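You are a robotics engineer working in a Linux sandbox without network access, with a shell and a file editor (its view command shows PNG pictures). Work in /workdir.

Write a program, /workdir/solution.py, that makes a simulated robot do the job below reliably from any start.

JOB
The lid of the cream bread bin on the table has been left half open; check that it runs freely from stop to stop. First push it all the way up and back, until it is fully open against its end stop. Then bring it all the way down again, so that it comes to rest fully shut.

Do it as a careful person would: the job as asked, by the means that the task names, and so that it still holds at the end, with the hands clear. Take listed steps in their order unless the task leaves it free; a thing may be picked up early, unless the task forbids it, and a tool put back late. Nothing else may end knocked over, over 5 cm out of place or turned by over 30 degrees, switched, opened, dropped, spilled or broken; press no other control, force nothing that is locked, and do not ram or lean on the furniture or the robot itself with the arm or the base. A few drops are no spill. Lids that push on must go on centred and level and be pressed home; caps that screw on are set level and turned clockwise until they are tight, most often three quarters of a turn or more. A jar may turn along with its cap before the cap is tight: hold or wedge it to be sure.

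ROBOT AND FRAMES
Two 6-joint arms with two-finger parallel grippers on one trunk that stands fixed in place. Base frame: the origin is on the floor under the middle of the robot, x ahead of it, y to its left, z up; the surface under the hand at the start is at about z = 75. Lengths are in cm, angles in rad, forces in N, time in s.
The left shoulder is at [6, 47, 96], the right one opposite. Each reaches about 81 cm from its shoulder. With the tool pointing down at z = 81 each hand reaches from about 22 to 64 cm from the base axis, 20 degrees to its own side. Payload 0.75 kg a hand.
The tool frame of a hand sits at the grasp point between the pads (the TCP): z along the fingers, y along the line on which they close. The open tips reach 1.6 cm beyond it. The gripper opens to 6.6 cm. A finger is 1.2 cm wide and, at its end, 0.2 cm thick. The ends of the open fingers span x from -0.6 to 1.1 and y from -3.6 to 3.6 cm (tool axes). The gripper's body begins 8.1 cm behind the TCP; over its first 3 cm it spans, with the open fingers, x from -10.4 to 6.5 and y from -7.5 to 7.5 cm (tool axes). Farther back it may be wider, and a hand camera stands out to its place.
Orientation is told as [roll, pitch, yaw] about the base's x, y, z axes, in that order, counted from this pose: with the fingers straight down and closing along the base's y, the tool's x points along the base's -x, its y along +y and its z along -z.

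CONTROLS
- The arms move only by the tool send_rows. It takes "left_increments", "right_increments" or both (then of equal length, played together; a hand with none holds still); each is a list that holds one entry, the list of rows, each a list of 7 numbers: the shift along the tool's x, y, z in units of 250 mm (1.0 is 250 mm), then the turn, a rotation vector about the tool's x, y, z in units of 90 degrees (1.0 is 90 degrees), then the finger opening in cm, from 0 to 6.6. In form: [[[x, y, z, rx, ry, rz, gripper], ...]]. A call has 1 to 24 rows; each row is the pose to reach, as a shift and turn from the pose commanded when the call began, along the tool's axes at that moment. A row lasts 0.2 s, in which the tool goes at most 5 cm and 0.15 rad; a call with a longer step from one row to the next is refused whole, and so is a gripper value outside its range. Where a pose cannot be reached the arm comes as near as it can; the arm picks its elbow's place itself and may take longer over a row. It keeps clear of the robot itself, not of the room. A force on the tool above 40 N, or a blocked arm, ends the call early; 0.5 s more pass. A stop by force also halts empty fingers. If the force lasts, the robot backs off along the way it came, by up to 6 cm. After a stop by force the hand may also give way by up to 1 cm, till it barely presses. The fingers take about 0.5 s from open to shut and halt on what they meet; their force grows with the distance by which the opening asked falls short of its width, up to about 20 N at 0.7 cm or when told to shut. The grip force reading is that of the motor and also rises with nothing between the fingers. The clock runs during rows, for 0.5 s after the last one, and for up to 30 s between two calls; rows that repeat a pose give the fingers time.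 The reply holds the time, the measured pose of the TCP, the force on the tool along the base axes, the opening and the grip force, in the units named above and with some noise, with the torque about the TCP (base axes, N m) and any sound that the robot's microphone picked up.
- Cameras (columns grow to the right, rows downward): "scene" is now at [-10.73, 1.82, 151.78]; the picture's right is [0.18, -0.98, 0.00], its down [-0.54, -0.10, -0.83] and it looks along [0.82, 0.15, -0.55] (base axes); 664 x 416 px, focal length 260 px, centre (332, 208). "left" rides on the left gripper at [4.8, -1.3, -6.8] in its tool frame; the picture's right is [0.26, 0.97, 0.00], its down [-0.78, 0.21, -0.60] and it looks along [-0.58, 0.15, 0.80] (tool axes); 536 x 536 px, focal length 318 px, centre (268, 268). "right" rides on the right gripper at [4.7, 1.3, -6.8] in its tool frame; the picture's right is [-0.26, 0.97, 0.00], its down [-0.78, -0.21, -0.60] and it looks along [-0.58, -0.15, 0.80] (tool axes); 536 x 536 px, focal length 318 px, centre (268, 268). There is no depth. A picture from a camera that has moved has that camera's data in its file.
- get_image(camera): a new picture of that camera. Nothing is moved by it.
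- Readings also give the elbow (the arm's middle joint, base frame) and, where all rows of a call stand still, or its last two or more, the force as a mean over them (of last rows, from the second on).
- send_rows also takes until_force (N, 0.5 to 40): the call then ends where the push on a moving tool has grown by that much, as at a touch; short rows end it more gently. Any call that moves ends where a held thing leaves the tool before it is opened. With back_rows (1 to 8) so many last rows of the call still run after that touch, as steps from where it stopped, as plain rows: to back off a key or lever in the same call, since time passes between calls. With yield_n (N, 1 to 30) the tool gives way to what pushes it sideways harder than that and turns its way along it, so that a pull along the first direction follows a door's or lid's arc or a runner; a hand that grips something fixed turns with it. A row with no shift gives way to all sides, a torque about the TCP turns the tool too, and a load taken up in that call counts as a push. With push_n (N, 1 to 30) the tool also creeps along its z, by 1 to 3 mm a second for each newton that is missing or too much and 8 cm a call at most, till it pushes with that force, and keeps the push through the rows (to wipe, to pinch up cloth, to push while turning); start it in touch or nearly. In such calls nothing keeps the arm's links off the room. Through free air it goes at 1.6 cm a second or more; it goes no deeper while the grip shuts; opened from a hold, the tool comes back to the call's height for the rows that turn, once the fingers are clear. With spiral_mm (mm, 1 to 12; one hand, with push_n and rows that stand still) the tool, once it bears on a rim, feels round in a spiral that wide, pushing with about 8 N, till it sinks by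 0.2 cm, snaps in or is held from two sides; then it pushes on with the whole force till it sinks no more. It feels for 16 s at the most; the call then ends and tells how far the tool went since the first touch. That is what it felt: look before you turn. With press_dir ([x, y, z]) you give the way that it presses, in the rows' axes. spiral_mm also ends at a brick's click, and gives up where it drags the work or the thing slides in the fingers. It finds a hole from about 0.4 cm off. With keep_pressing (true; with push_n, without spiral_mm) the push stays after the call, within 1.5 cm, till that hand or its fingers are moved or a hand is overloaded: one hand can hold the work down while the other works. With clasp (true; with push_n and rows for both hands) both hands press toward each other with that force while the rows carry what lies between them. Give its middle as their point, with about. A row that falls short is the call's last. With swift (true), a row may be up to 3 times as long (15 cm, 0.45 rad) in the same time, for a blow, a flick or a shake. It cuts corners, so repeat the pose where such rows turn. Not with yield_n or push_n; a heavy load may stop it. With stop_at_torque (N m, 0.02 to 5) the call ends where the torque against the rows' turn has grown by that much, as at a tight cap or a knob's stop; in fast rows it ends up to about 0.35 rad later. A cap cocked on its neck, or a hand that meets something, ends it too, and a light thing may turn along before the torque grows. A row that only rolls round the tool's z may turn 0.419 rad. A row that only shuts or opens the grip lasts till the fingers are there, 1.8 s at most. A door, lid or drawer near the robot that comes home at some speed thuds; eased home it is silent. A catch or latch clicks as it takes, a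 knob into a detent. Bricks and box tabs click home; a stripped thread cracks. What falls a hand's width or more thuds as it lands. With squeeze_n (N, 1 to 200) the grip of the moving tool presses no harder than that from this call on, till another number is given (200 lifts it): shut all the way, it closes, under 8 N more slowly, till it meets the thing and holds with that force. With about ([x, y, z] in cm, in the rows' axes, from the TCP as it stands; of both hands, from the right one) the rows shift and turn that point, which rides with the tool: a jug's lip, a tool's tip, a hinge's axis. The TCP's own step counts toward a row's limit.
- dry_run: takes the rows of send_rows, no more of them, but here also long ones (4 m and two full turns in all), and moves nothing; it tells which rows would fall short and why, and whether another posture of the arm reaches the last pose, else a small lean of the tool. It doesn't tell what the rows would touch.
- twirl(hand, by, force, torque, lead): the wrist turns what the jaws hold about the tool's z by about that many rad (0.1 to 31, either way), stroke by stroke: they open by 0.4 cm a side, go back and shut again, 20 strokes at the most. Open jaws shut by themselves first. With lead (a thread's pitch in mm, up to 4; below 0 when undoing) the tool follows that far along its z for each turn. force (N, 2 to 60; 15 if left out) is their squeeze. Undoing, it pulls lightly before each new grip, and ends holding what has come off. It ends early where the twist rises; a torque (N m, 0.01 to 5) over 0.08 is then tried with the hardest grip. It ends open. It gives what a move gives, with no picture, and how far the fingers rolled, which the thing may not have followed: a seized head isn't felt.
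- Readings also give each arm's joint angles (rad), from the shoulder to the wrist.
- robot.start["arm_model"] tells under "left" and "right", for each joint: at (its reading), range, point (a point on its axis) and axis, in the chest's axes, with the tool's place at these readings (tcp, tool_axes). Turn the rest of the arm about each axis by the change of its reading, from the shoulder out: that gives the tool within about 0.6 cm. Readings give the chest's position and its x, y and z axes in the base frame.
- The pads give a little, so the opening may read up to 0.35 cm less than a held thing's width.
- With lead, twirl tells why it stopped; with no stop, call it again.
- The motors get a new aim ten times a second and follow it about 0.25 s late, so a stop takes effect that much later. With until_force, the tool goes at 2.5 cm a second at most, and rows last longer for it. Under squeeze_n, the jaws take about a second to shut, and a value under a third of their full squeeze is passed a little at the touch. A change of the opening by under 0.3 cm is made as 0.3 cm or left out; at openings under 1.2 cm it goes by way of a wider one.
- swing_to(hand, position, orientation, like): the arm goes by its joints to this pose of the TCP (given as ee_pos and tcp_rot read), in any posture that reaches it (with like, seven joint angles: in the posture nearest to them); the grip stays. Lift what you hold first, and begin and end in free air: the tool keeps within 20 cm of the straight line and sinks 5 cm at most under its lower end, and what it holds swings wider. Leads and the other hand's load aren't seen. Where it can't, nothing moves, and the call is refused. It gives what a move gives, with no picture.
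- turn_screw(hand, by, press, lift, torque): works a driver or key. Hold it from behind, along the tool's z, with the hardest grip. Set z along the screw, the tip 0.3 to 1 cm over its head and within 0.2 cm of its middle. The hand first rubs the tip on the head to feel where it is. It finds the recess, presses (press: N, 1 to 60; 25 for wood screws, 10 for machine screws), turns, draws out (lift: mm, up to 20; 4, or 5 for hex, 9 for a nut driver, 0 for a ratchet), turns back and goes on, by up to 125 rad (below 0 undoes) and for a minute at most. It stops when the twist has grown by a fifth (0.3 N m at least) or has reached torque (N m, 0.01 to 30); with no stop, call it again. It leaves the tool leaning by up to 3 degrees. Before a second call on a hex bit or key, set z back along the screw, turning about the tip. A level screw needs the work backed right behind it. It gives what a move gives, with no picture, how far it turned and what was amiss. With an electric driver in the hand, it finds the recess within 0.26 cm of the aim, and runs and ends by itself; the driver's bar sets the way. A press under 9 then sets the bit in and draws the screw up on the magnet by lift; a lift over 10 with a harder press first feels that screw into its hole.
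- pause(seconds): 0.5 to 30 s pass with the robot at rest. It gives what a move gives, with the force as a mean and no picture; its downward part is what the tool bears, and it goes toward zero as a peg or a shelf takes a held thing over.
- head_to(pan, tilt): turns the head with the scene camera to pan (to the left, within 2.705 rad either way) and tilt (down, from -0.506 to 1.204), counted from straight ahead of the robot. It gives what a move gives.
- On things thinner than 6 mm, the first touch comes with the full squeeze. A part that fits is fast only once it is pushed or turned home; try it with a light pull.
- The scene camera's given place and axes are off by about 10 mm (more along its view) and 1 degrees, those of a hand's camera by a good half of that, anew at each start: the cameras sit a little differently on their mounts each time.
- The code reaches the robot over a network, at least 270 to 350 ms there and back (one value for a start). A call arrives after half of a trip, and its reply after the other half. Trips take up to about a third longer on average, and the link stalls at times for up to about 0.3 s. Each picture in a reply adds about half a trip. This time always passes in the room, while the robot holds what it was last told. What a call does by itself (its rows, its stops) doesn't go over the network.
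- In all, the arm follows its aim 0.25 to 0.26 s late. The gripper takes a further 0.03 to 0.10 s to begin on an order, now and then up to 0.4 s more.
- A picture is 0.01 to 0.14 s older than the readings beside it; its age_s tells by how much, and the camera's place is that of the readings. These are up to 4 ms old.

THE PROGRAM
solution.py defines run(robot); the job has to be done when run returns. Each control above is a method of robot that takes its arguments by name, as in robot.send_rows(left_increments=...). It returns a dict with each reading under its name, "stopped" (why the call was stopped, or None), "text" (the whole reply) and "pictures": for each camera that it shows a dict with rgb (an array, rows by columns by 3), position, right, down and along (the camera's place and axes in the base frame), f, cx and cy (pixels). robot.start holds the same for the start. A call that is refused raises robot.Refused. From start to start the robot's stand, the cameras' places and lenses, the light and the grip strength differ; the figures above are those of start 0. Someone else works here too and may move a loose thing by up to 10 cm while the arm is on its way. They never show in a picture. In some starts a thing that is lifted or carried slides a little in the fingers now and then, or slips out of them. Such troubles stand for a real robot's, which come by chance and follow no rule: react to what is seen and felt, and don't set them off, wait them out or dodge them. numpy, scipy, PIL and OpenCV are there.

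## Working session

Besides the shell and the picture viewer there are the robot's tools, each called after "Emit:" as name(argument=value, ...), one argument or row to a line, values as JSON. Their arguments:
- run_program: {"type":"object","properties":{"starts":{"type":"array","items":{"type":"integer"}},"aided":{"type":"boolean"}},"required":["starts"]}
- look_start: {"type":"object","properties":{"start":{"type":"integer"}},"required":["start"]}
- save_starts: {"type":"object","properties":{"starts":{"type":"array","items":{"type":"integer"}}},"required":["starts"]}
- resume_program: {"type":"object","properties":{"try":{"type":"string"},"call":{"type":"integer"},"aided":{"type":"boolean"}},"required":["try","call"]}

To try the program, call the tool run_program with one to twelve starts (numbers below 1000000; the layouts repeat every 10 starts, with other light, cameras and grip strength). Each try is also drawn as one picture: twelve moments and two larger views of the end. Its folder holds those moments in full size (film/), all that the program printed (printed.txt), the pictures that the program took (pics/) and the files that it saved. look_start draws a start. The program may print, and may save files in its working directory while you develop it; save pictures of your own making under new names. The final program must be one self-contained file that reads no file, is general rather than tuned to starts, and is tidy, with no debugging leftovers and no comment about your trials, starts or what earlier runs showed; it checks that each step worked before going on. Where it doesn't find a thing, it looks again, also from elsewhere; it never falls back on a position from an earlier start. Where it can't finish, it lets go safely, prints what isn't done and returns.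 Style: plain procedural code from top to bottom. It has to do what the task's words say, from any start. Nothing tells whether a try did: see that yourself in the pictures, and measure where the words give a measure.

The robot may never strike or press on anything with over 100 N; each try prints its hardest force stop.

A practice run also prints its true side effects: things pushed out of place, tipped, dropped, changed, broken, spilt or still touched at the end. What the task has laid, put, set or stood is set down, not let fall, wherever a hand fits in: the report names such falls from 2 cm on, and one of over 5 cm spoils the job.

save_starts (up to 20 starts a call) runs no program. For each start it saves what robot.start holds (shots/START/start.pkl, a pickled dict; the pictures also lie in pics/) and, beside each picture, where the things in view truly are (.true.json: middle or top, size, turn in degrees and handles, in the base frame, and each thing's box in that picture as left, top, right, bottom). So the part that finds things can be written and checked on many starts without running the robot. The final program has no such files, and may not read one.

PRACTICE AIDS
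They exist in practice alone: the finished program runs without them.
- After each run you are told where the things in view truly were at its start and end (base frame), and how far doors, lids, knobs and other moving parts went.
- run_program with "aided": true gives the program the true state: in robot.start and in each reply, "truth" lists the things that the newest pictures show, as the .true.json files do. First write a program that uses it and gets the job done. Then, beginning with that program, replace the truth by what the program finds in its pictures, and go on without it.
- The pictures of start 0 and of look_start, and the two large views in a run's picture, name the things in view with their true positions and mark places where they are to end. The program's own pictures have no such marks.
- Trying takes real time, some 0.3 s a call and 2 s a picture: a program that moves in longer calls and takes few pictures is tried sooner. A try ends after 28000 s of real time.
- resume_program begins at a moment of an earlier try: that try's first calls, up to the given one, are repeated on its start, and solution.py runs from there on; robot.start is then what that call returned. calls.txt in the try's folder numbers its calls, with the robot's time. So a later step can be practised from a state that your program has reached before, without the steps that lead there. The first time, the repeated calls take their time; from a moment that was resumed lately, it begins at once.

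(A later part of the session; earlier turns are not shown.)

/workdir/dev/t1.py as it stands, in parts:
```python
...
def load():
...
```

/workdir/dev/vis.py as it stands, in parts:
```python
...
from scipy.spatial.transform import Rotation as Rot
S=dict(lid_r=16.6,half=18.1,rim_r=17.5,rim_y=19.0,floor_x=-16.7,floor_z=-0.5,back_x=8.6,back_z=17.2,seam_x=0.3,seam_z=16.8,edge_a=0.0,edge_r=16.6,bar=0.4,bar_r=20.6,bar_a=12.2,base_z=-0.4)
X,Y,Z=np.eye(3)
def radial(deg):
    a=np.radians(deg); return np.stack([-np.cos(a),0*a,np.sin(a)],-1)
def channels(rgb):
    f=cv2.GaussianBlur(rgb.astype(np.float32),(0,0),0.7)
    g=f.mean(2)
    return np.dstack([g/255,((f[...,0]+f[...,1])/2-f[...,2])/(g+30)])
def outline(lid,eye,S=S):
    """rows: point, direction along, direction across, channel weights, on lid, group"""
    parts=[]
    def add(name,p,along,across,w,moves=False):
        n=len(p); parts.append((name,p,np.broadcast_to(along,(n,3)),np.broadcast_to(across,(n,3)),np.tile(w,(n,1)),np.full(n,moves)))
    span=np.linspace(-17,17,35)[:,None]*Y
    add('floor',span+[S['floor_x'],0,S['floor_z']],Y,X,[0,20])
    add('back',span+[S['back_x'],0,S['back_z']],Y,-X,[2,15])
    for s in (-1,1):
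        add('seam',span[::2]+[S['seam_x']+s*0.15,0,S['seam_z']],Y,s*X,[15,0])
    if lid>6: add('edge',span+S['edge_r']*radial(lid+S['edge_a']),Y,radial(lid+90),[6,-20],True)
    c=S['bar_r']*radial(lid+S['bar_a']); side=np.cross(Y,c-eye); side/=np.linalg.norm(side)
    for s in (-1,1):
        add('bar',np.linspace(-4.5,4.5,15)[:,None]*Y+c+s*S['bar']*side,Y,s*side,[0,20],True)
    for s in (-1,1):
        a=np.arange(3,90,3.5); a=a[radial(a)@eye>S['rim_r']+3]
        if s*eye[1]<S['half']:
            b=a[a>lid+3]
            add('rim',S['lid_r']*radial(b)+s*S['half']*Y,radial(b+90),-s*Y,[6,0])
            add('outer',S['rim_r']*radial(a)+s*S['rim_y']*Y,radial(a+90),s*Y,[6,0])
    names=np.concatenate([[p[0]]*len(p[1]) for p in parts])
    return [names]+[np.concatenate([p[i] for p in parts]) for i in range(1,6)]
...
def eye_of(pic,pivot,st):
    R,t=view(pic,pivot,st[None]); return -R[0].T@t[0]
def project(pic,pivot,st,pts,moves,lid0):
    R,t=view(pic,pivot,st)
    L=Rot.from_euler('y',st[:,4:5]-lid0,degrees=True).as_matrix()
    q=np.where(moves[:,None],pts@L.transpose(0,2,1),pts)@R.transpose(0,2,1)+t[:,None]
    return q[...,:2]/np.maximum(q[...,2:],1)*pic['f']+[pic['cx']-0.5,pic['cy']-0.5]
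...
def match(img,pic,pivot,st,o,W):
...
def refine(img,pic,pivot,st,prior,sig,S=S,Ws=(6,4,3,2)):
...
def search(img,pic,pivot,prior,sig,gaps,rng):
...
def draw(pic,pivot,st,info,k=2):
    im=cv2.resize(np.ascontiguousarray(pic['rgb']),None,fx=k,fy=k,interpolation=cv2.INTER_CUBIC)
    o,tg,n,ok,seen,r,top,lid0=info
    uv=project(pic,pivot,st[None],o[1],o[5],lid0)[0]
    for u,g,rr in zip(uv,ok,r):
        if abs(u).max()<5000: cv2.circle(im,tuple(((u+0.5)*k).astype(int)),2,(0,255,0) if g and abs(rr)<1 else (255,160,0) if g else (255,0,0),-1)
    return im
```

View /workdir/pics/a.png

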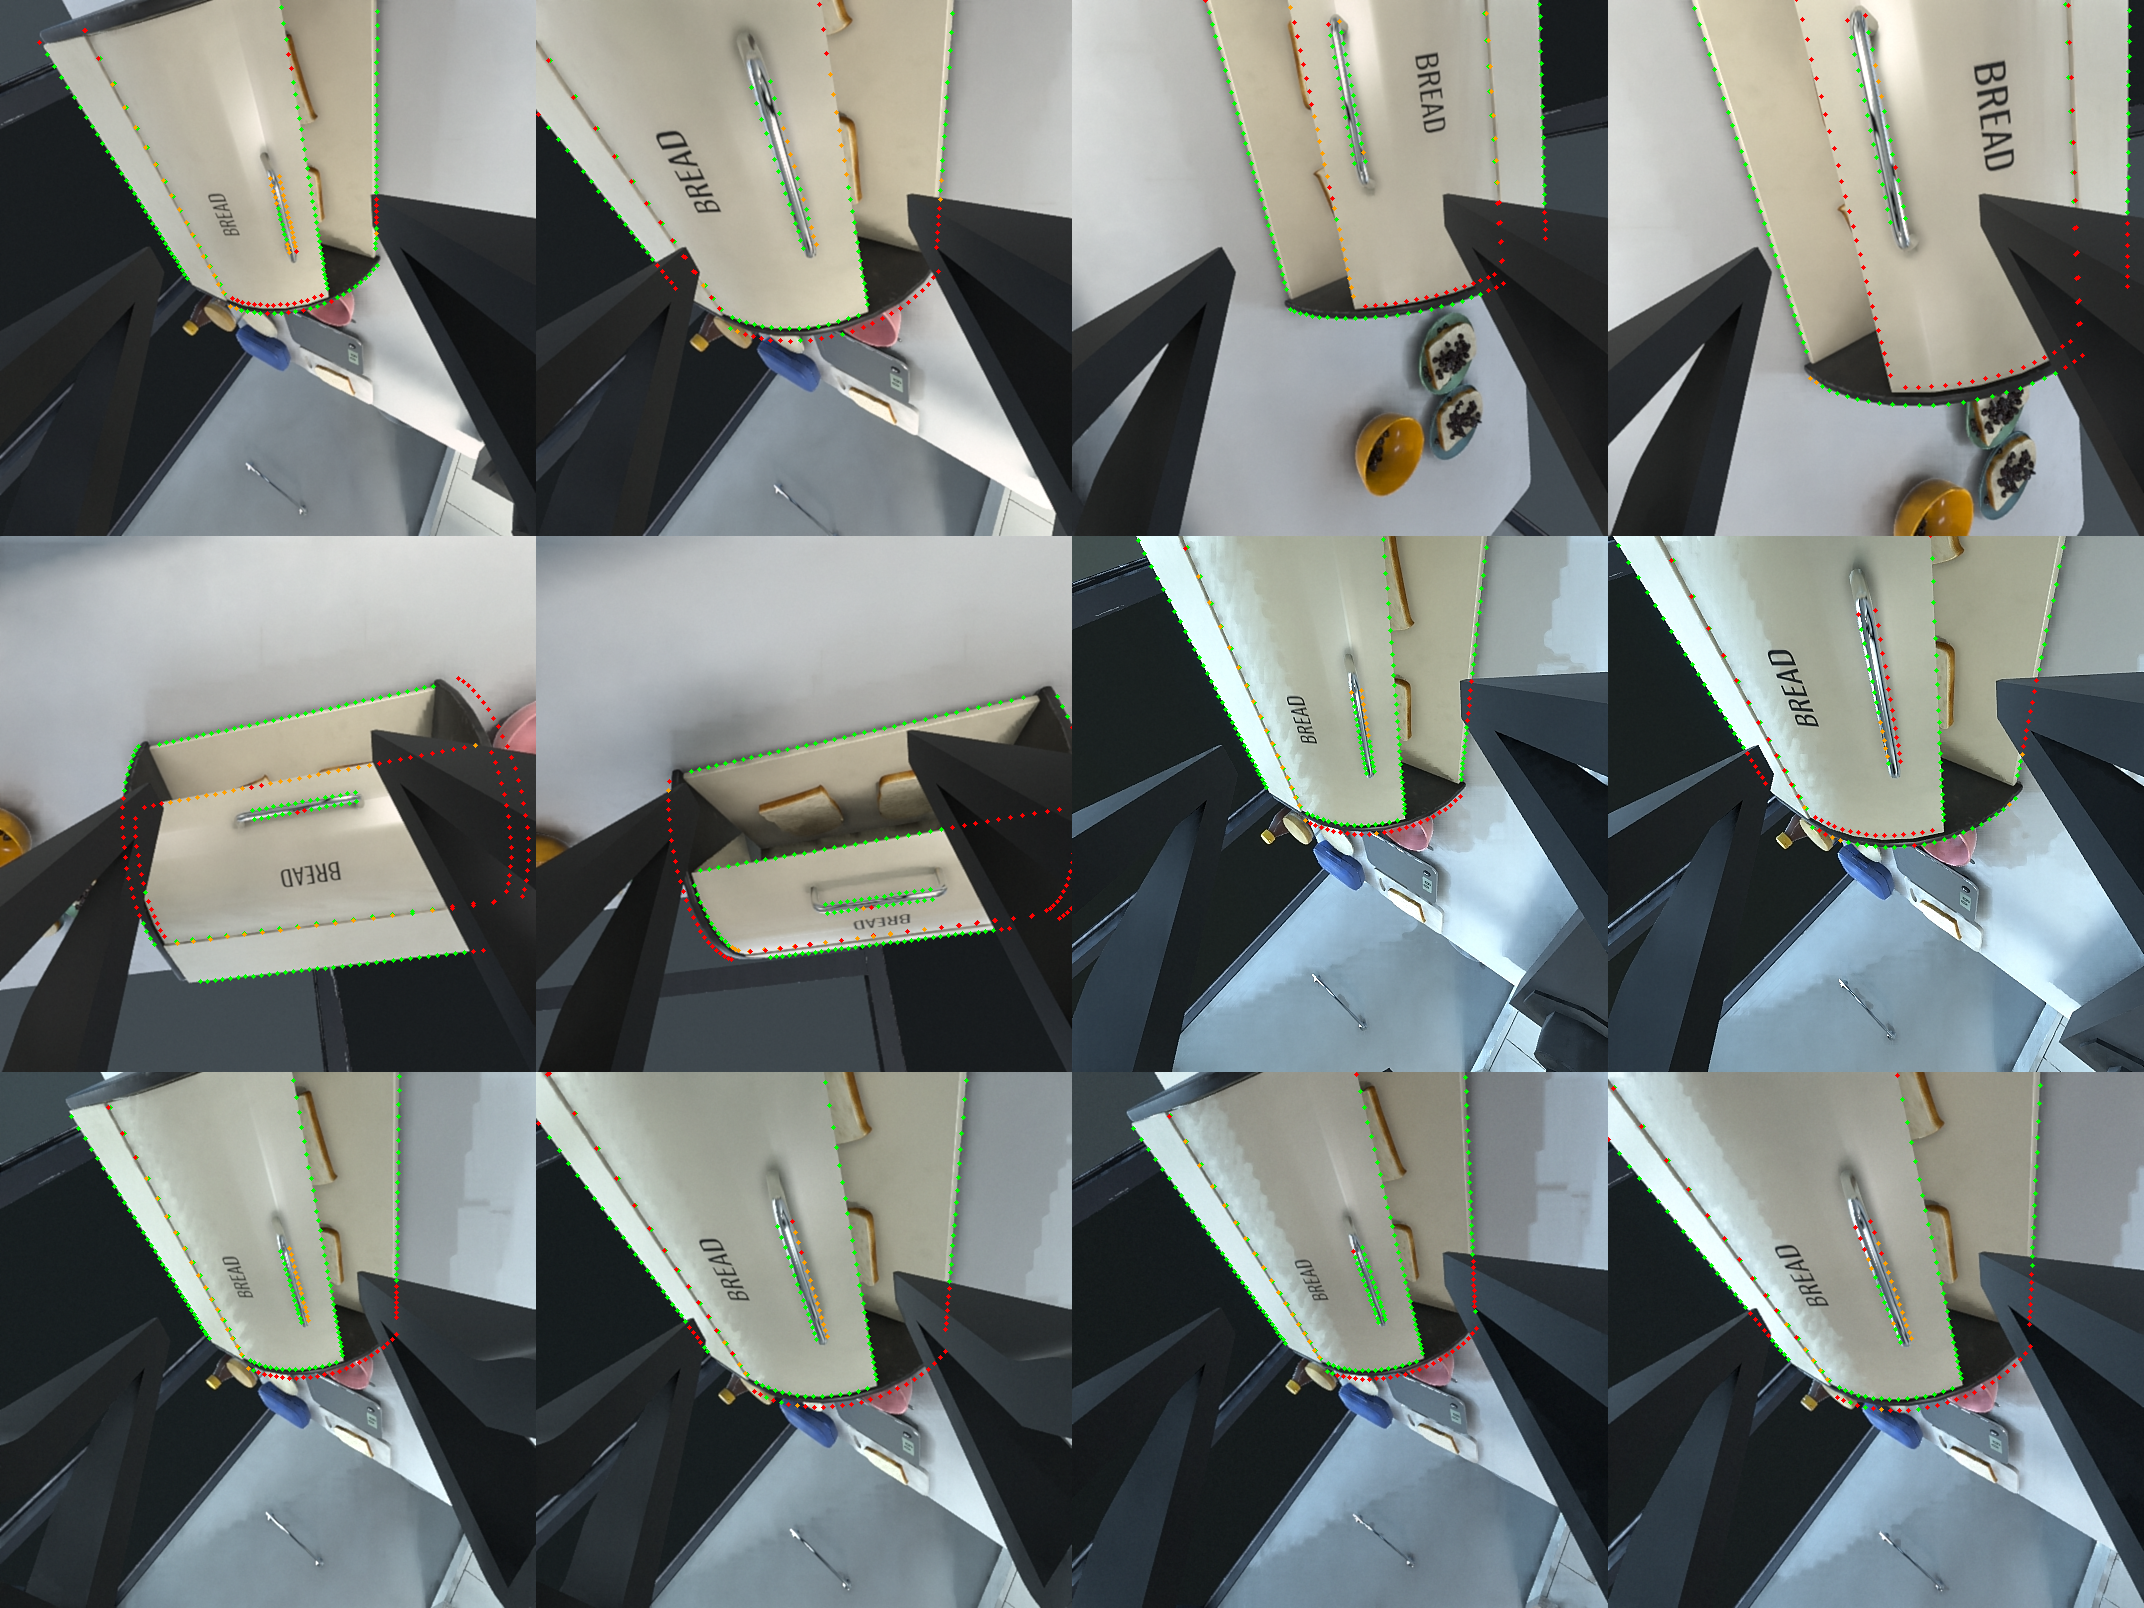

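```bash
cd /workdir/dev; python3 - <<'EOF'
s=open('vis.py').read()
s=s.replace("""            add('outer',S['rim_r']*radial(a)+s*S['rim_y']*Y,radial(a+90),s*Y,[6,0])""",
"""            c=S['rim_r']*radial(a)+s*S['rim_y']*Y; side=s*np.cross(radial(a+90),eye-c); side/=np.linalg.norm(side,axis=1,keepdims=True)
            side*=np.sign(s*side[:,1:2])
            add('outer',c+S['tube']*side,radial(a+90),side,[6,0])""")
s=s.replace("rim_r=17.5,rim_y=19.0","rim_r=16.95,rim_y=18.55,tube=0.42").replace("radial(a)@eye>S['rim_r']+3","radial(a)@eye>20").replace("s*eye[1]<S['half']","s*eye[1]<18")
s=s.replace("lid_r=16.6","lid_r=16.8").replace("edge_r=16.6","edge_r=16.8").replace("s*0.15","s*S['seam']").replace("base_z=-0.4","seam=0.15")
open('vis.py','w').write(s)
EOF
cat > t2.py <<'EOF'
from t1 import *
import vis
D=load(); rng=np.random.default_rng(0)
D=[d for d in D if d['tag'] in ('scene','pre20','pre11','near','v0','v1','v2','v3','v4','v5','w0','w2','end','send','sup72','sdn6')]
for d in D:
    d['img']=channels(d['pic']['rgb'])
    d['sig']=np.array([1.2,1.2,1.2,.3,.06,1,1,1.]) if d['cam']=='scene' else np.array([1,1,1,.3,.06,3,3,3.])
    d['st']=search(d['img'],d['pic'],d['pivot'],d['true'],d['sig'],(2,1.2,.7) if d['cam']=='scene' else (2.5,1.2,.6,.3),rng)
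keys=list(S); S0=np.array([S[k] for k in keys]); Ssig=np.array([{'bar_r':0.03,'bar_a':0.15,'rim_y':0.05,'edge_a':1}.get(k,0.5) for k in keys])
for rnd,W in enumerate((6,5,4,4,3,3,3,2.5,2.5,2.5,2.5)):
    H=np.diag(Ssig**-2.); g=(np.array([S[k] for k in keys])-S0)/Ssig**2; stats={}
    for d in D:
        pic,pv=d['pic'],d['pivot']
        d['st'],info=refine(d['img'],pic,pv,d['st'],d['true'],d['sig'],S,(W,W))
        o,tg,n,ok,seen,r,top,lid0=info; st=d['st']; eye=eye_of(pic,pv,st); d['info']=info
        o=outline(st[4],eye,S); tg,n,ok,seen,top=match(d['img'],pic,pv,st,o,W)
        def res(x,o): return ((project(pic,pv,x,o[1],o[5],st[4])-tg)*n).sum(-1)[:,ok]
        r=res(st+np.vstack([np.zeros(8),np.eye(8)*1e-3]),o); J=(r[1:]-r[0]).T/1e-3; r=r[0]
        Js=np.array([(res(st[None],outline(st[4],eye,{**S,k:S[k]+1e-4}))[0]-r)/1e-4 for k in keys]).T
        wt=1/(1+(r/(W/3))**2)**2/4
        A=J.T@(wt[:,None]*J)+np.diag(d['sig']**-2.); B=J.T@(wt[:,None]*Js); gx=J.T@(wt*r)+(st-d['true'])/d['sig']**2
        H+=Js.T@(wt[:,None]*Js)-B.T@np.linalg.solve(A,B); g+=Js.T@(wt*r)-B.T@np.linalg.solve(A,gx); d['AB']=np.linalg.solve(A,B)
        for nm in set(o[0]): stats.setdefault((d['cam'],nm),[]).extend(r[o[0][ok]==nm])
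    ds=-np.linalg.solve(H,g)
    for k,v in zip(keys,ds): S[k]+=v
    for d in D: d['st']=d['st']-d['AB']@ds
    print({k:round(float(v),2) for k,v in S.items()})
for k in sorted(stats): v=np.array(stats[k]); print(k,len(v),'med %.2f mad %.2f'%(np.median(v),np.median(abs(v))))
for t in ('scene','send','pre20','pre11','near','end'):
    e=np.array([d['st']-d['true'] for d in D if d['tag']==t]); print(t,e.mean(0),e.std(0))
print(np.array([(abs(d['info'][5])<1).sum()/d['info'][4].sum() for d in D]))
ims=[draw(d['pic'],d['pivot'],d['st'],d['info'],1) for d in D if d['tag'] in('near','end')][:12]
Image.fromarray(np.vstack([np.hstack(ims[i*4:i*4+4]) for i in range(3)])).save('../pics/a.png')
pickle.dump(S,open('S.pkl','wb'))
EOF
python3 t2.py
```

```text
{'lid_r': 16.92, 'half': 17.94, 'rim_r': 16.97, 'rim_y': 18.59, 'tube': 0.37, 'floor_x': -16.62, 'floor_z': -0.75, 'back_x': 9.0, 'back_z': 17.29, 'seam_x': 0.44, 'seam_z': 17.07, 'edge_a': -0.22, 'edge_r': 16.92, 'bar': 0.38, 'bar_r': 20.61, 'bar_a': 12.06, 'seam': 0.41}
{'lid_r': 16.94, 'half': 17.92, 'rim_r': 16.99, 'rim_y': 18.59, 'tube': 0.36, 'floor_x': -16.66, 'floor_z': -0.75, 'back_x': 9.19, 'back_z': 17.33, 'seam_x': 0.44, 'seam_z': 17.16, 'edge_a': -0.27, 'edge_r': 16.96, 'bar': 0.37, 'bar_r': 20.6, 'bar_a': 12.04, 'seam': 0.46}
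{'lid_r': 16.94, 'half': 17.92, 'rim_r': 17.0, 'rim_y': 18.58, 'tube': 0.37, 'floor_x': -16.68, 'floor_z': -0.72, 'back_x': 9.21, 'back_z': 17.33, 'seam_x': 0.43, 'seam_z': 17.18, 'edge_a': -0.26, 'edge_r': 16.97, 'bar': 0.37, 'bar_r': 20.6, 'bar_a': 12.05, 'seam': 0.48}
{'lid_r': 16.95, 'half': 17.92, 'rim_r': 17.01, 'rim_y': 18.58, 'tube': 0.36, 'floor_x': -16.69, 'floor_z': -0.72, 'back_x': 9.22, 'back_z': 17.34, 'seam_x': 0.4, 'seam_z': 17.2, 'edge_a': -0.26, 'edge_r': 16.97, 'bar': 0.37, 'bar_r': 20.6, 'bar_a': 12.05, 'seam': 0.48}
{'lid_r': 16.94, 'half': 17.92, 'rim_r': 17.0, 'rim_y': 18.58, 'tube': 0.38, 'floor_x': -16.69, 'floor_z': -0.71, 'back_x': 9.15, 'back_z': 17.34, 'seam_x': 0.41, 'seam_z': 17.19, 'edge_a': -0.23, 'edge_r': 16.97, 'bar': 0.37, 'bar_r': 20.6, 'bar_a': 12.08, 'seam': 0.48}
{'lid_r': 16.93, 'half': 17.92, 'rim_r': 16.99, 'rim_y': 18.58, 'tube': 0.38, 'floor_x': -16.69, 'floor_z': -0.71, 'back_x': 9.1, 'back_z': 17.35, 'seam_x': 0.41, 'seam_z': 17.19, 'edge_a': -0.22, 'edge_r': 16.98, 'bar': 0.37, 'bar_r': 20.6, 'bar_a': 12.08, 'seam': 0.48}
{'lid_r': 16.93, 'half': 17.92, 'rim_r': 16.99, 'rim_y': 18.58, 'tube': 0.38, 'floor_x': -16.69, 'floor_z': -0.71, 'back_x': 9.06, 'back_z': 17.35, 'seam_x': 0.41, 'seam_z': 17.19, 'edge_a': -0.23, 'edge_r': 16.98, 'bar': 0.37, 'bar_r': 20.6, 'bar_a': 12.08, 'seam': 0.48}
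{'lid_r': 16.93, 'half': 17.93, 'rim_r': 16.98, 'rim_y': 18.57, 'tube': 0.39, 'floor_x': -16.69, 'floor_z': -0.71, 'back_x': 9.02, 'back_z': 17.35, 'seam_x': 0.43, 'seam_z': 17.18, 'edge_a': -0.21, 'edge_r': 16.98, 'bar': 0.38, 'bar_r': 20.6, 'bar_a': 12.09, 'seam': 0.49}
{'lid_r': 16.93, 'half': 17.93, 'rim_r': 16.98, 'rim_y': 18.57, 'tube': 0.39, 'floor_x': -16.69, 'floor_z': -0.7, 'back_x': 9.0, 'back_z': 17.36, 'seam_x': 0.45, 'seam_z': 17.17, 'edge_a': -0.21, 'edge_r': 16.98, 'bar': 0.38, 'bar_r': 20.6, 'bar_a': 12.09, 'seam': 0.49}
{'lid_r': 16.92, 'half': 17.93, 'rim_r': 16.97, 'rim_y': 18.57, 'tube': 0.39, 'floor_x': -16.69, 'floor_z': -0.7, 'back_x': 8.98, 'back_z': 17.36, 'seam_x': 0.46, 'seam_z': 17.16, 'edge_a': -0.21, 'edge_r': 16.99, 'bar': 0.38, 'bar_r': 20.6, 'bar_a': 12.09, 'seam': 0.49}
{'lid_r': 16.92, 'half': 17.93, 'rim_r': 16.97, 'rim_y': 18.57, 'tube': 0.4, 'floor_x': -16.69, 'floor_z': -0.7, 'back_x': 8.98, 'back_z': 17.36, 'seam_x': 0.47, 'seam_z': 17.16, 'edge_a': -0.21, 'edge_r': 16.99, 'bar': 0.38, 'bar_r': 20.6, 'bar_a': 12.09, 'seam': 0.49}
('right', np.str_('back')) 1055 med 0.02 mad 0.09
('right', np.str_('bar')) 1548 med 0.03 mad 0.25
('right', np.str_('edge')) 1153 med -0.00 mad 0.09
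('right', np.str_('floor')) 1067 med -0.00 mad 0.13
('right', np.str_('outer')) 1034 med 0.01 mad 0.22
('right', np.str_('rim')) 774 med -0.01 mad 0.19
('right', np.str_('seam')) 1207 med 0.04 mad 0.31
('scene', np.str_('back')) 1040 med 0.07 mad 0.30
('scene', np.str_('bar')) 1040 med -0.27 mad 0.43
('scene', np.str_('edge')) 1011 med 0.04 mad 0.12
('scene', np.str_('floor')) 1454 med -0.01 mad 0.13
('scene', np.str_('outer')) 2338 med 0.01 mad 0.08
('scene', np.str_('rim')) 1552 med 0.02 mad 0.11
('scene', np.str_('seam')) 1483 med -0.10 mad 0.18
scene [-0.12 -0.16 -0.1  -0.   -0.    0.   -0.06  0.18] [0.77 0.44 1.   0.04 0.   0.5  0.29 0.53]
send [-0.12 -0.09 -0.05 -0.02  0.    0.04 -0.14  0.25] [0.78 0.49 0.97 0.03 0.   0.45 0.35 0.51]
pre20 [ 0.13 -0.13 -0.15  0.02  0.    0.17 -0.26 -0.9 ] [0.62 0.85 0.56 0.02 0.   1.4  1.89 2.05]
pre11 [ 0.13 -0.12 -0.1   0.01 -0.    0.13 -0.28 -0.84] [0.7  1.04 0.52 0.02 0.   1.39 1.65 2.31]
near [ 0.13 -0.07 -0.1   0.01  0.    0.17 -0.18 -0.79] [0.73 1.   0.51 0.02 0.   1.37 1.54 2.43]
end [-0.05  0.12 -0.26  0.01 -0.   -0.06  0.51 -1.14] [0.61 0.39 0.49 0.02 0.   1.05 2.13 2.98]
[0.82 0.87 0.88 0.75 0.76 0.79 0.81 0.62 0.72 0.85 0.91 0.85 0.72 0.46 0.45 0.2  0.83 0.99 0.92 0.91 0.79 0.67 0.65 0.64 0.8  0.82 0.92 0.88 0.76 0.64 0.59 0.66 0.76 0.93 0.92 0.91 0.74 0.7  0.79
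 0.3  0.93 0.99 0.96 0.87 0.71 0.74 0.69 0.57 0.75 0.86 0.92 0.83 0.65 0.63 0.65 0.47 0.76 0.98 0.94 0.92 0.81 0.61 0.73 0.36 0.95 1.   0.93 0.88 0.78 0.71 0.7  0.55 0.79 0.86 0.92 0.89 0.73 0.62
 0.59 0.7  0.83 0.86 0.93 0.87 0.76 0.66 0.61 0.52 0.81 0.87 0.94 0.88 0.84 0.61 0.46 0.71 0.81 0.99 0.91 0.89 0.77 0.62 0.62 0.56 0.85]
```

View /workdir/pics/a.png

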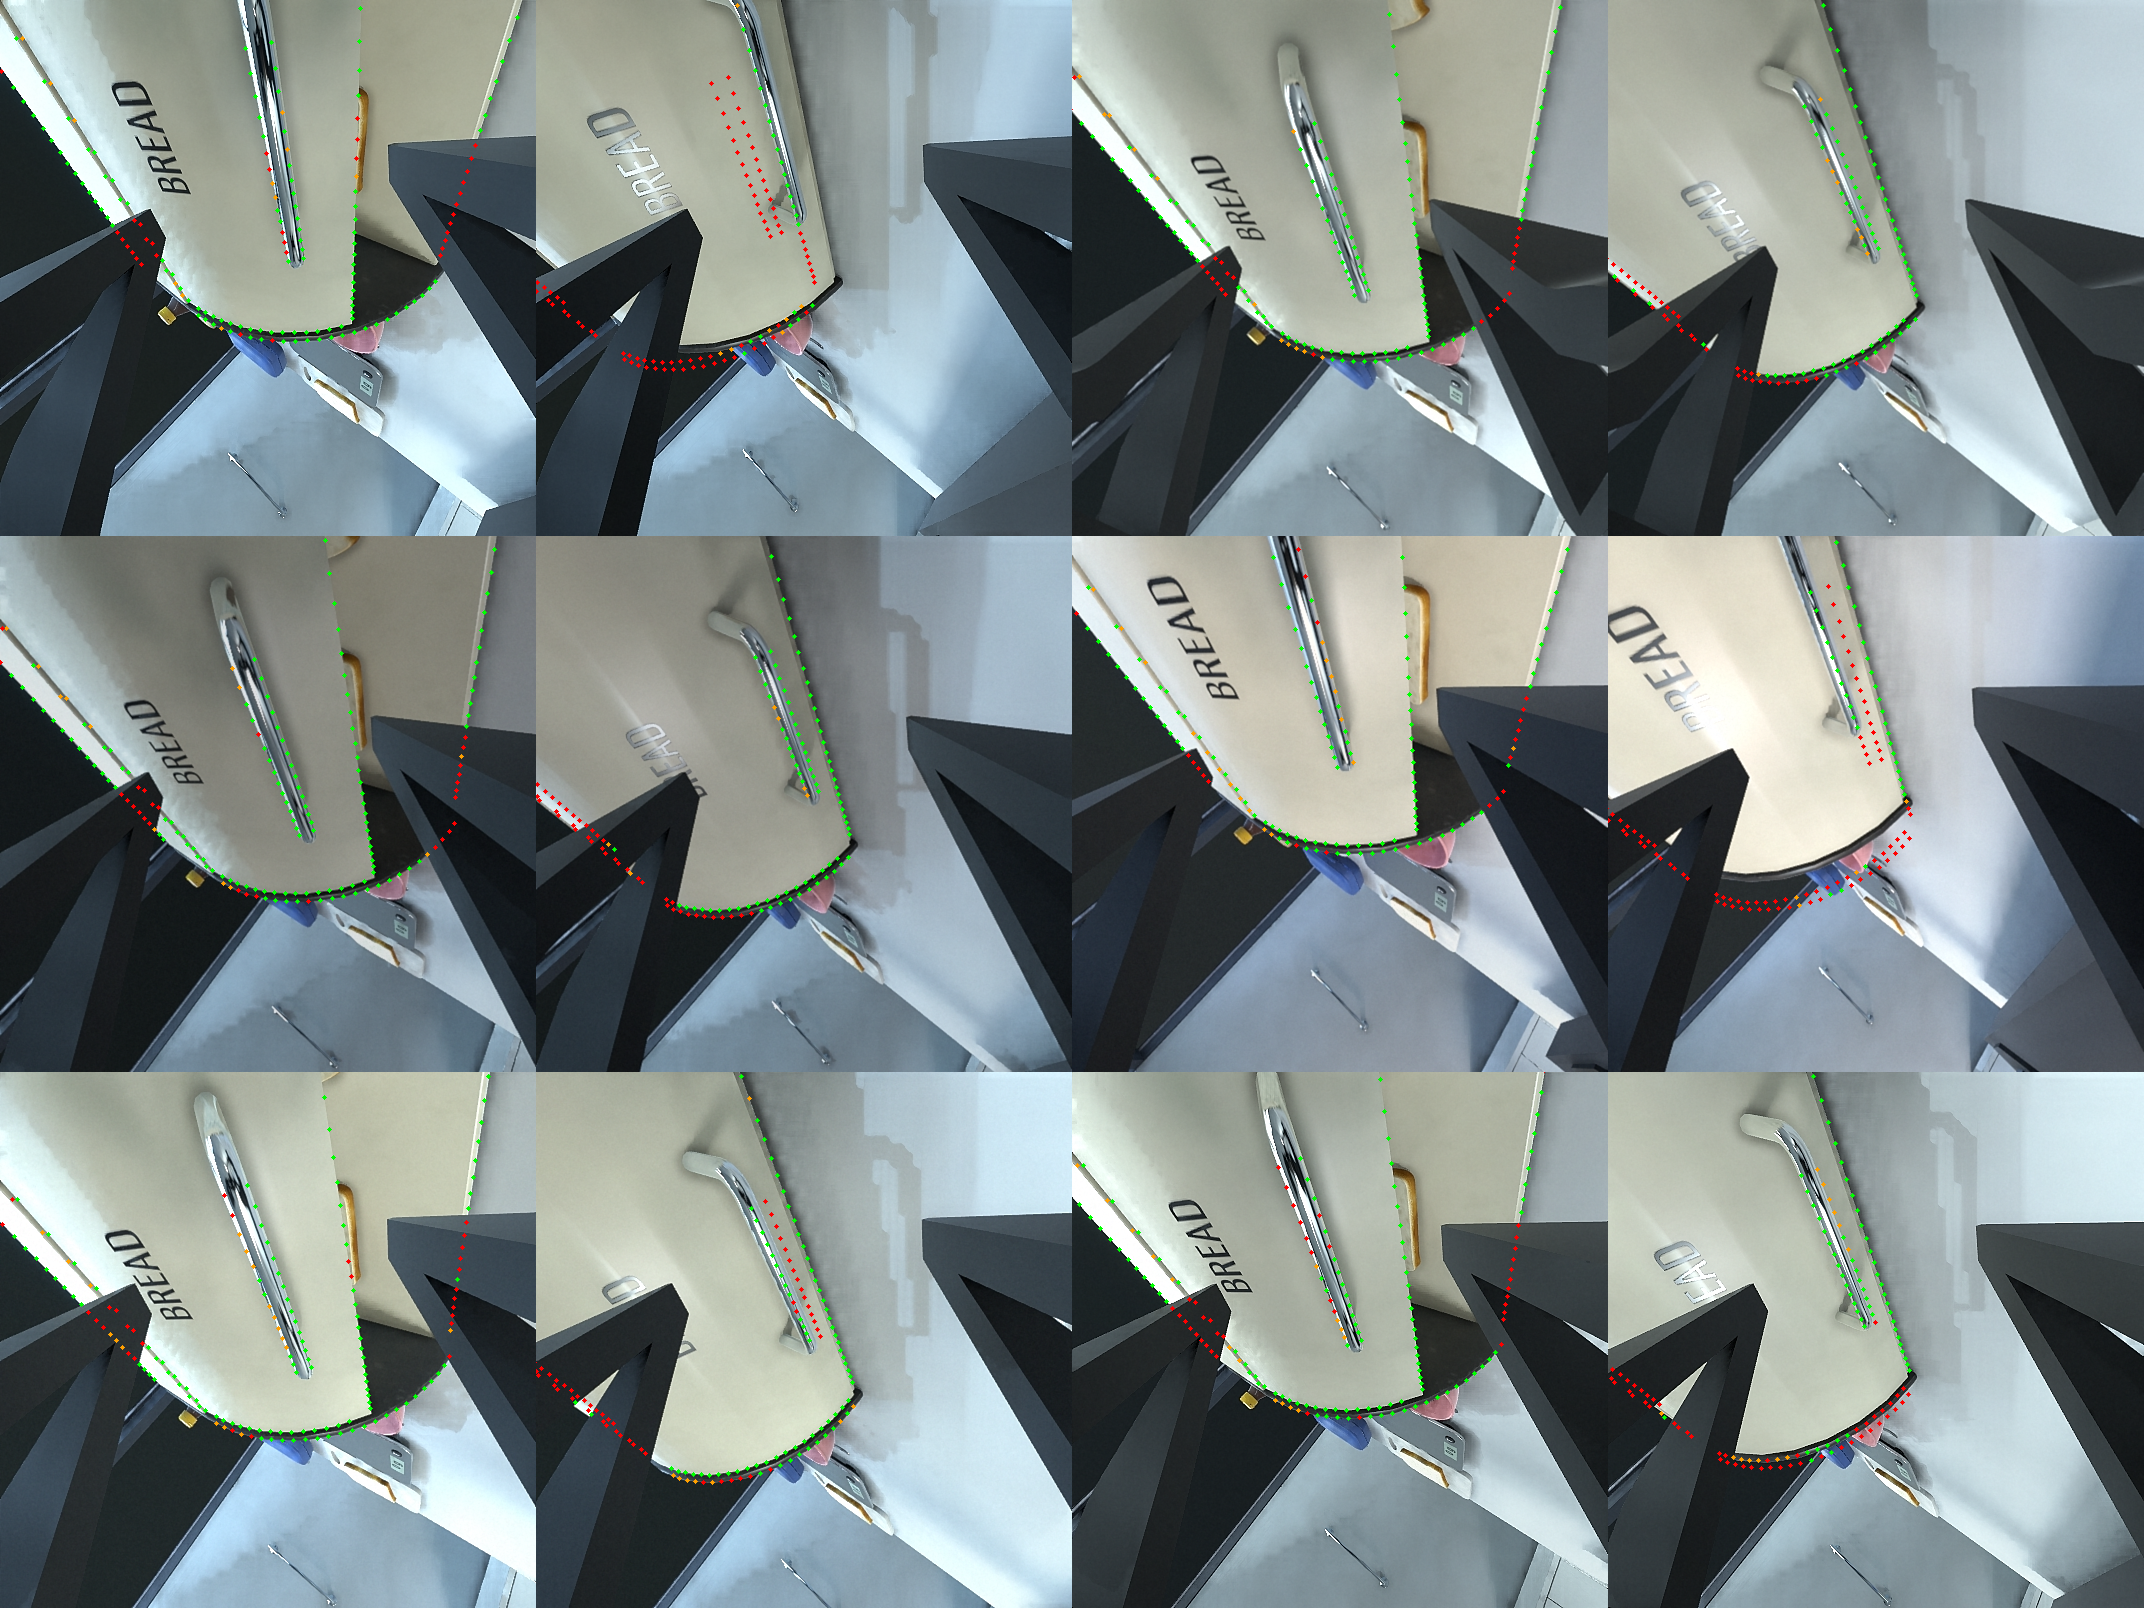

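```bash
cd /workdir; python3 -c "
import pickle,numpy as np,cv2
from PIL import Image
A=[];B=[]
for s in range(1,13):
    L={r['tag']:r for r in pickle.load(open(f'runs/004_start{s}/log.pkl','rb'))}
    A.append(np.hstack([L[t]['pictures']['scene']['rgb'][115:275,245:425] for t in ('sup82','sdn-5','send')]))
    B.append(cv2.resize(L['park']['pictures']['right']['rgb'],(400,400),interpolation=cv2.INTER_AREA))
    p=L['start']['pictures']['right']; print(p['f'],end=' ')
Image.fromarray(np.vstack([np.hstack(A[i*2:i*2+2]) for i in range(6)])).resize((1890,1680),Image.BICUBIC).save('pics/a.png')
Image.fromarray(np.vstack([np.hstack(B[i*4:i*4+4]) for i in range(3)])).save('pics/b.png')
"
```

```text
317.6 317.6 317.6 317.6 317.6 317.6 317.6 317.6 317.6 317.6 317.6 317.6 
```

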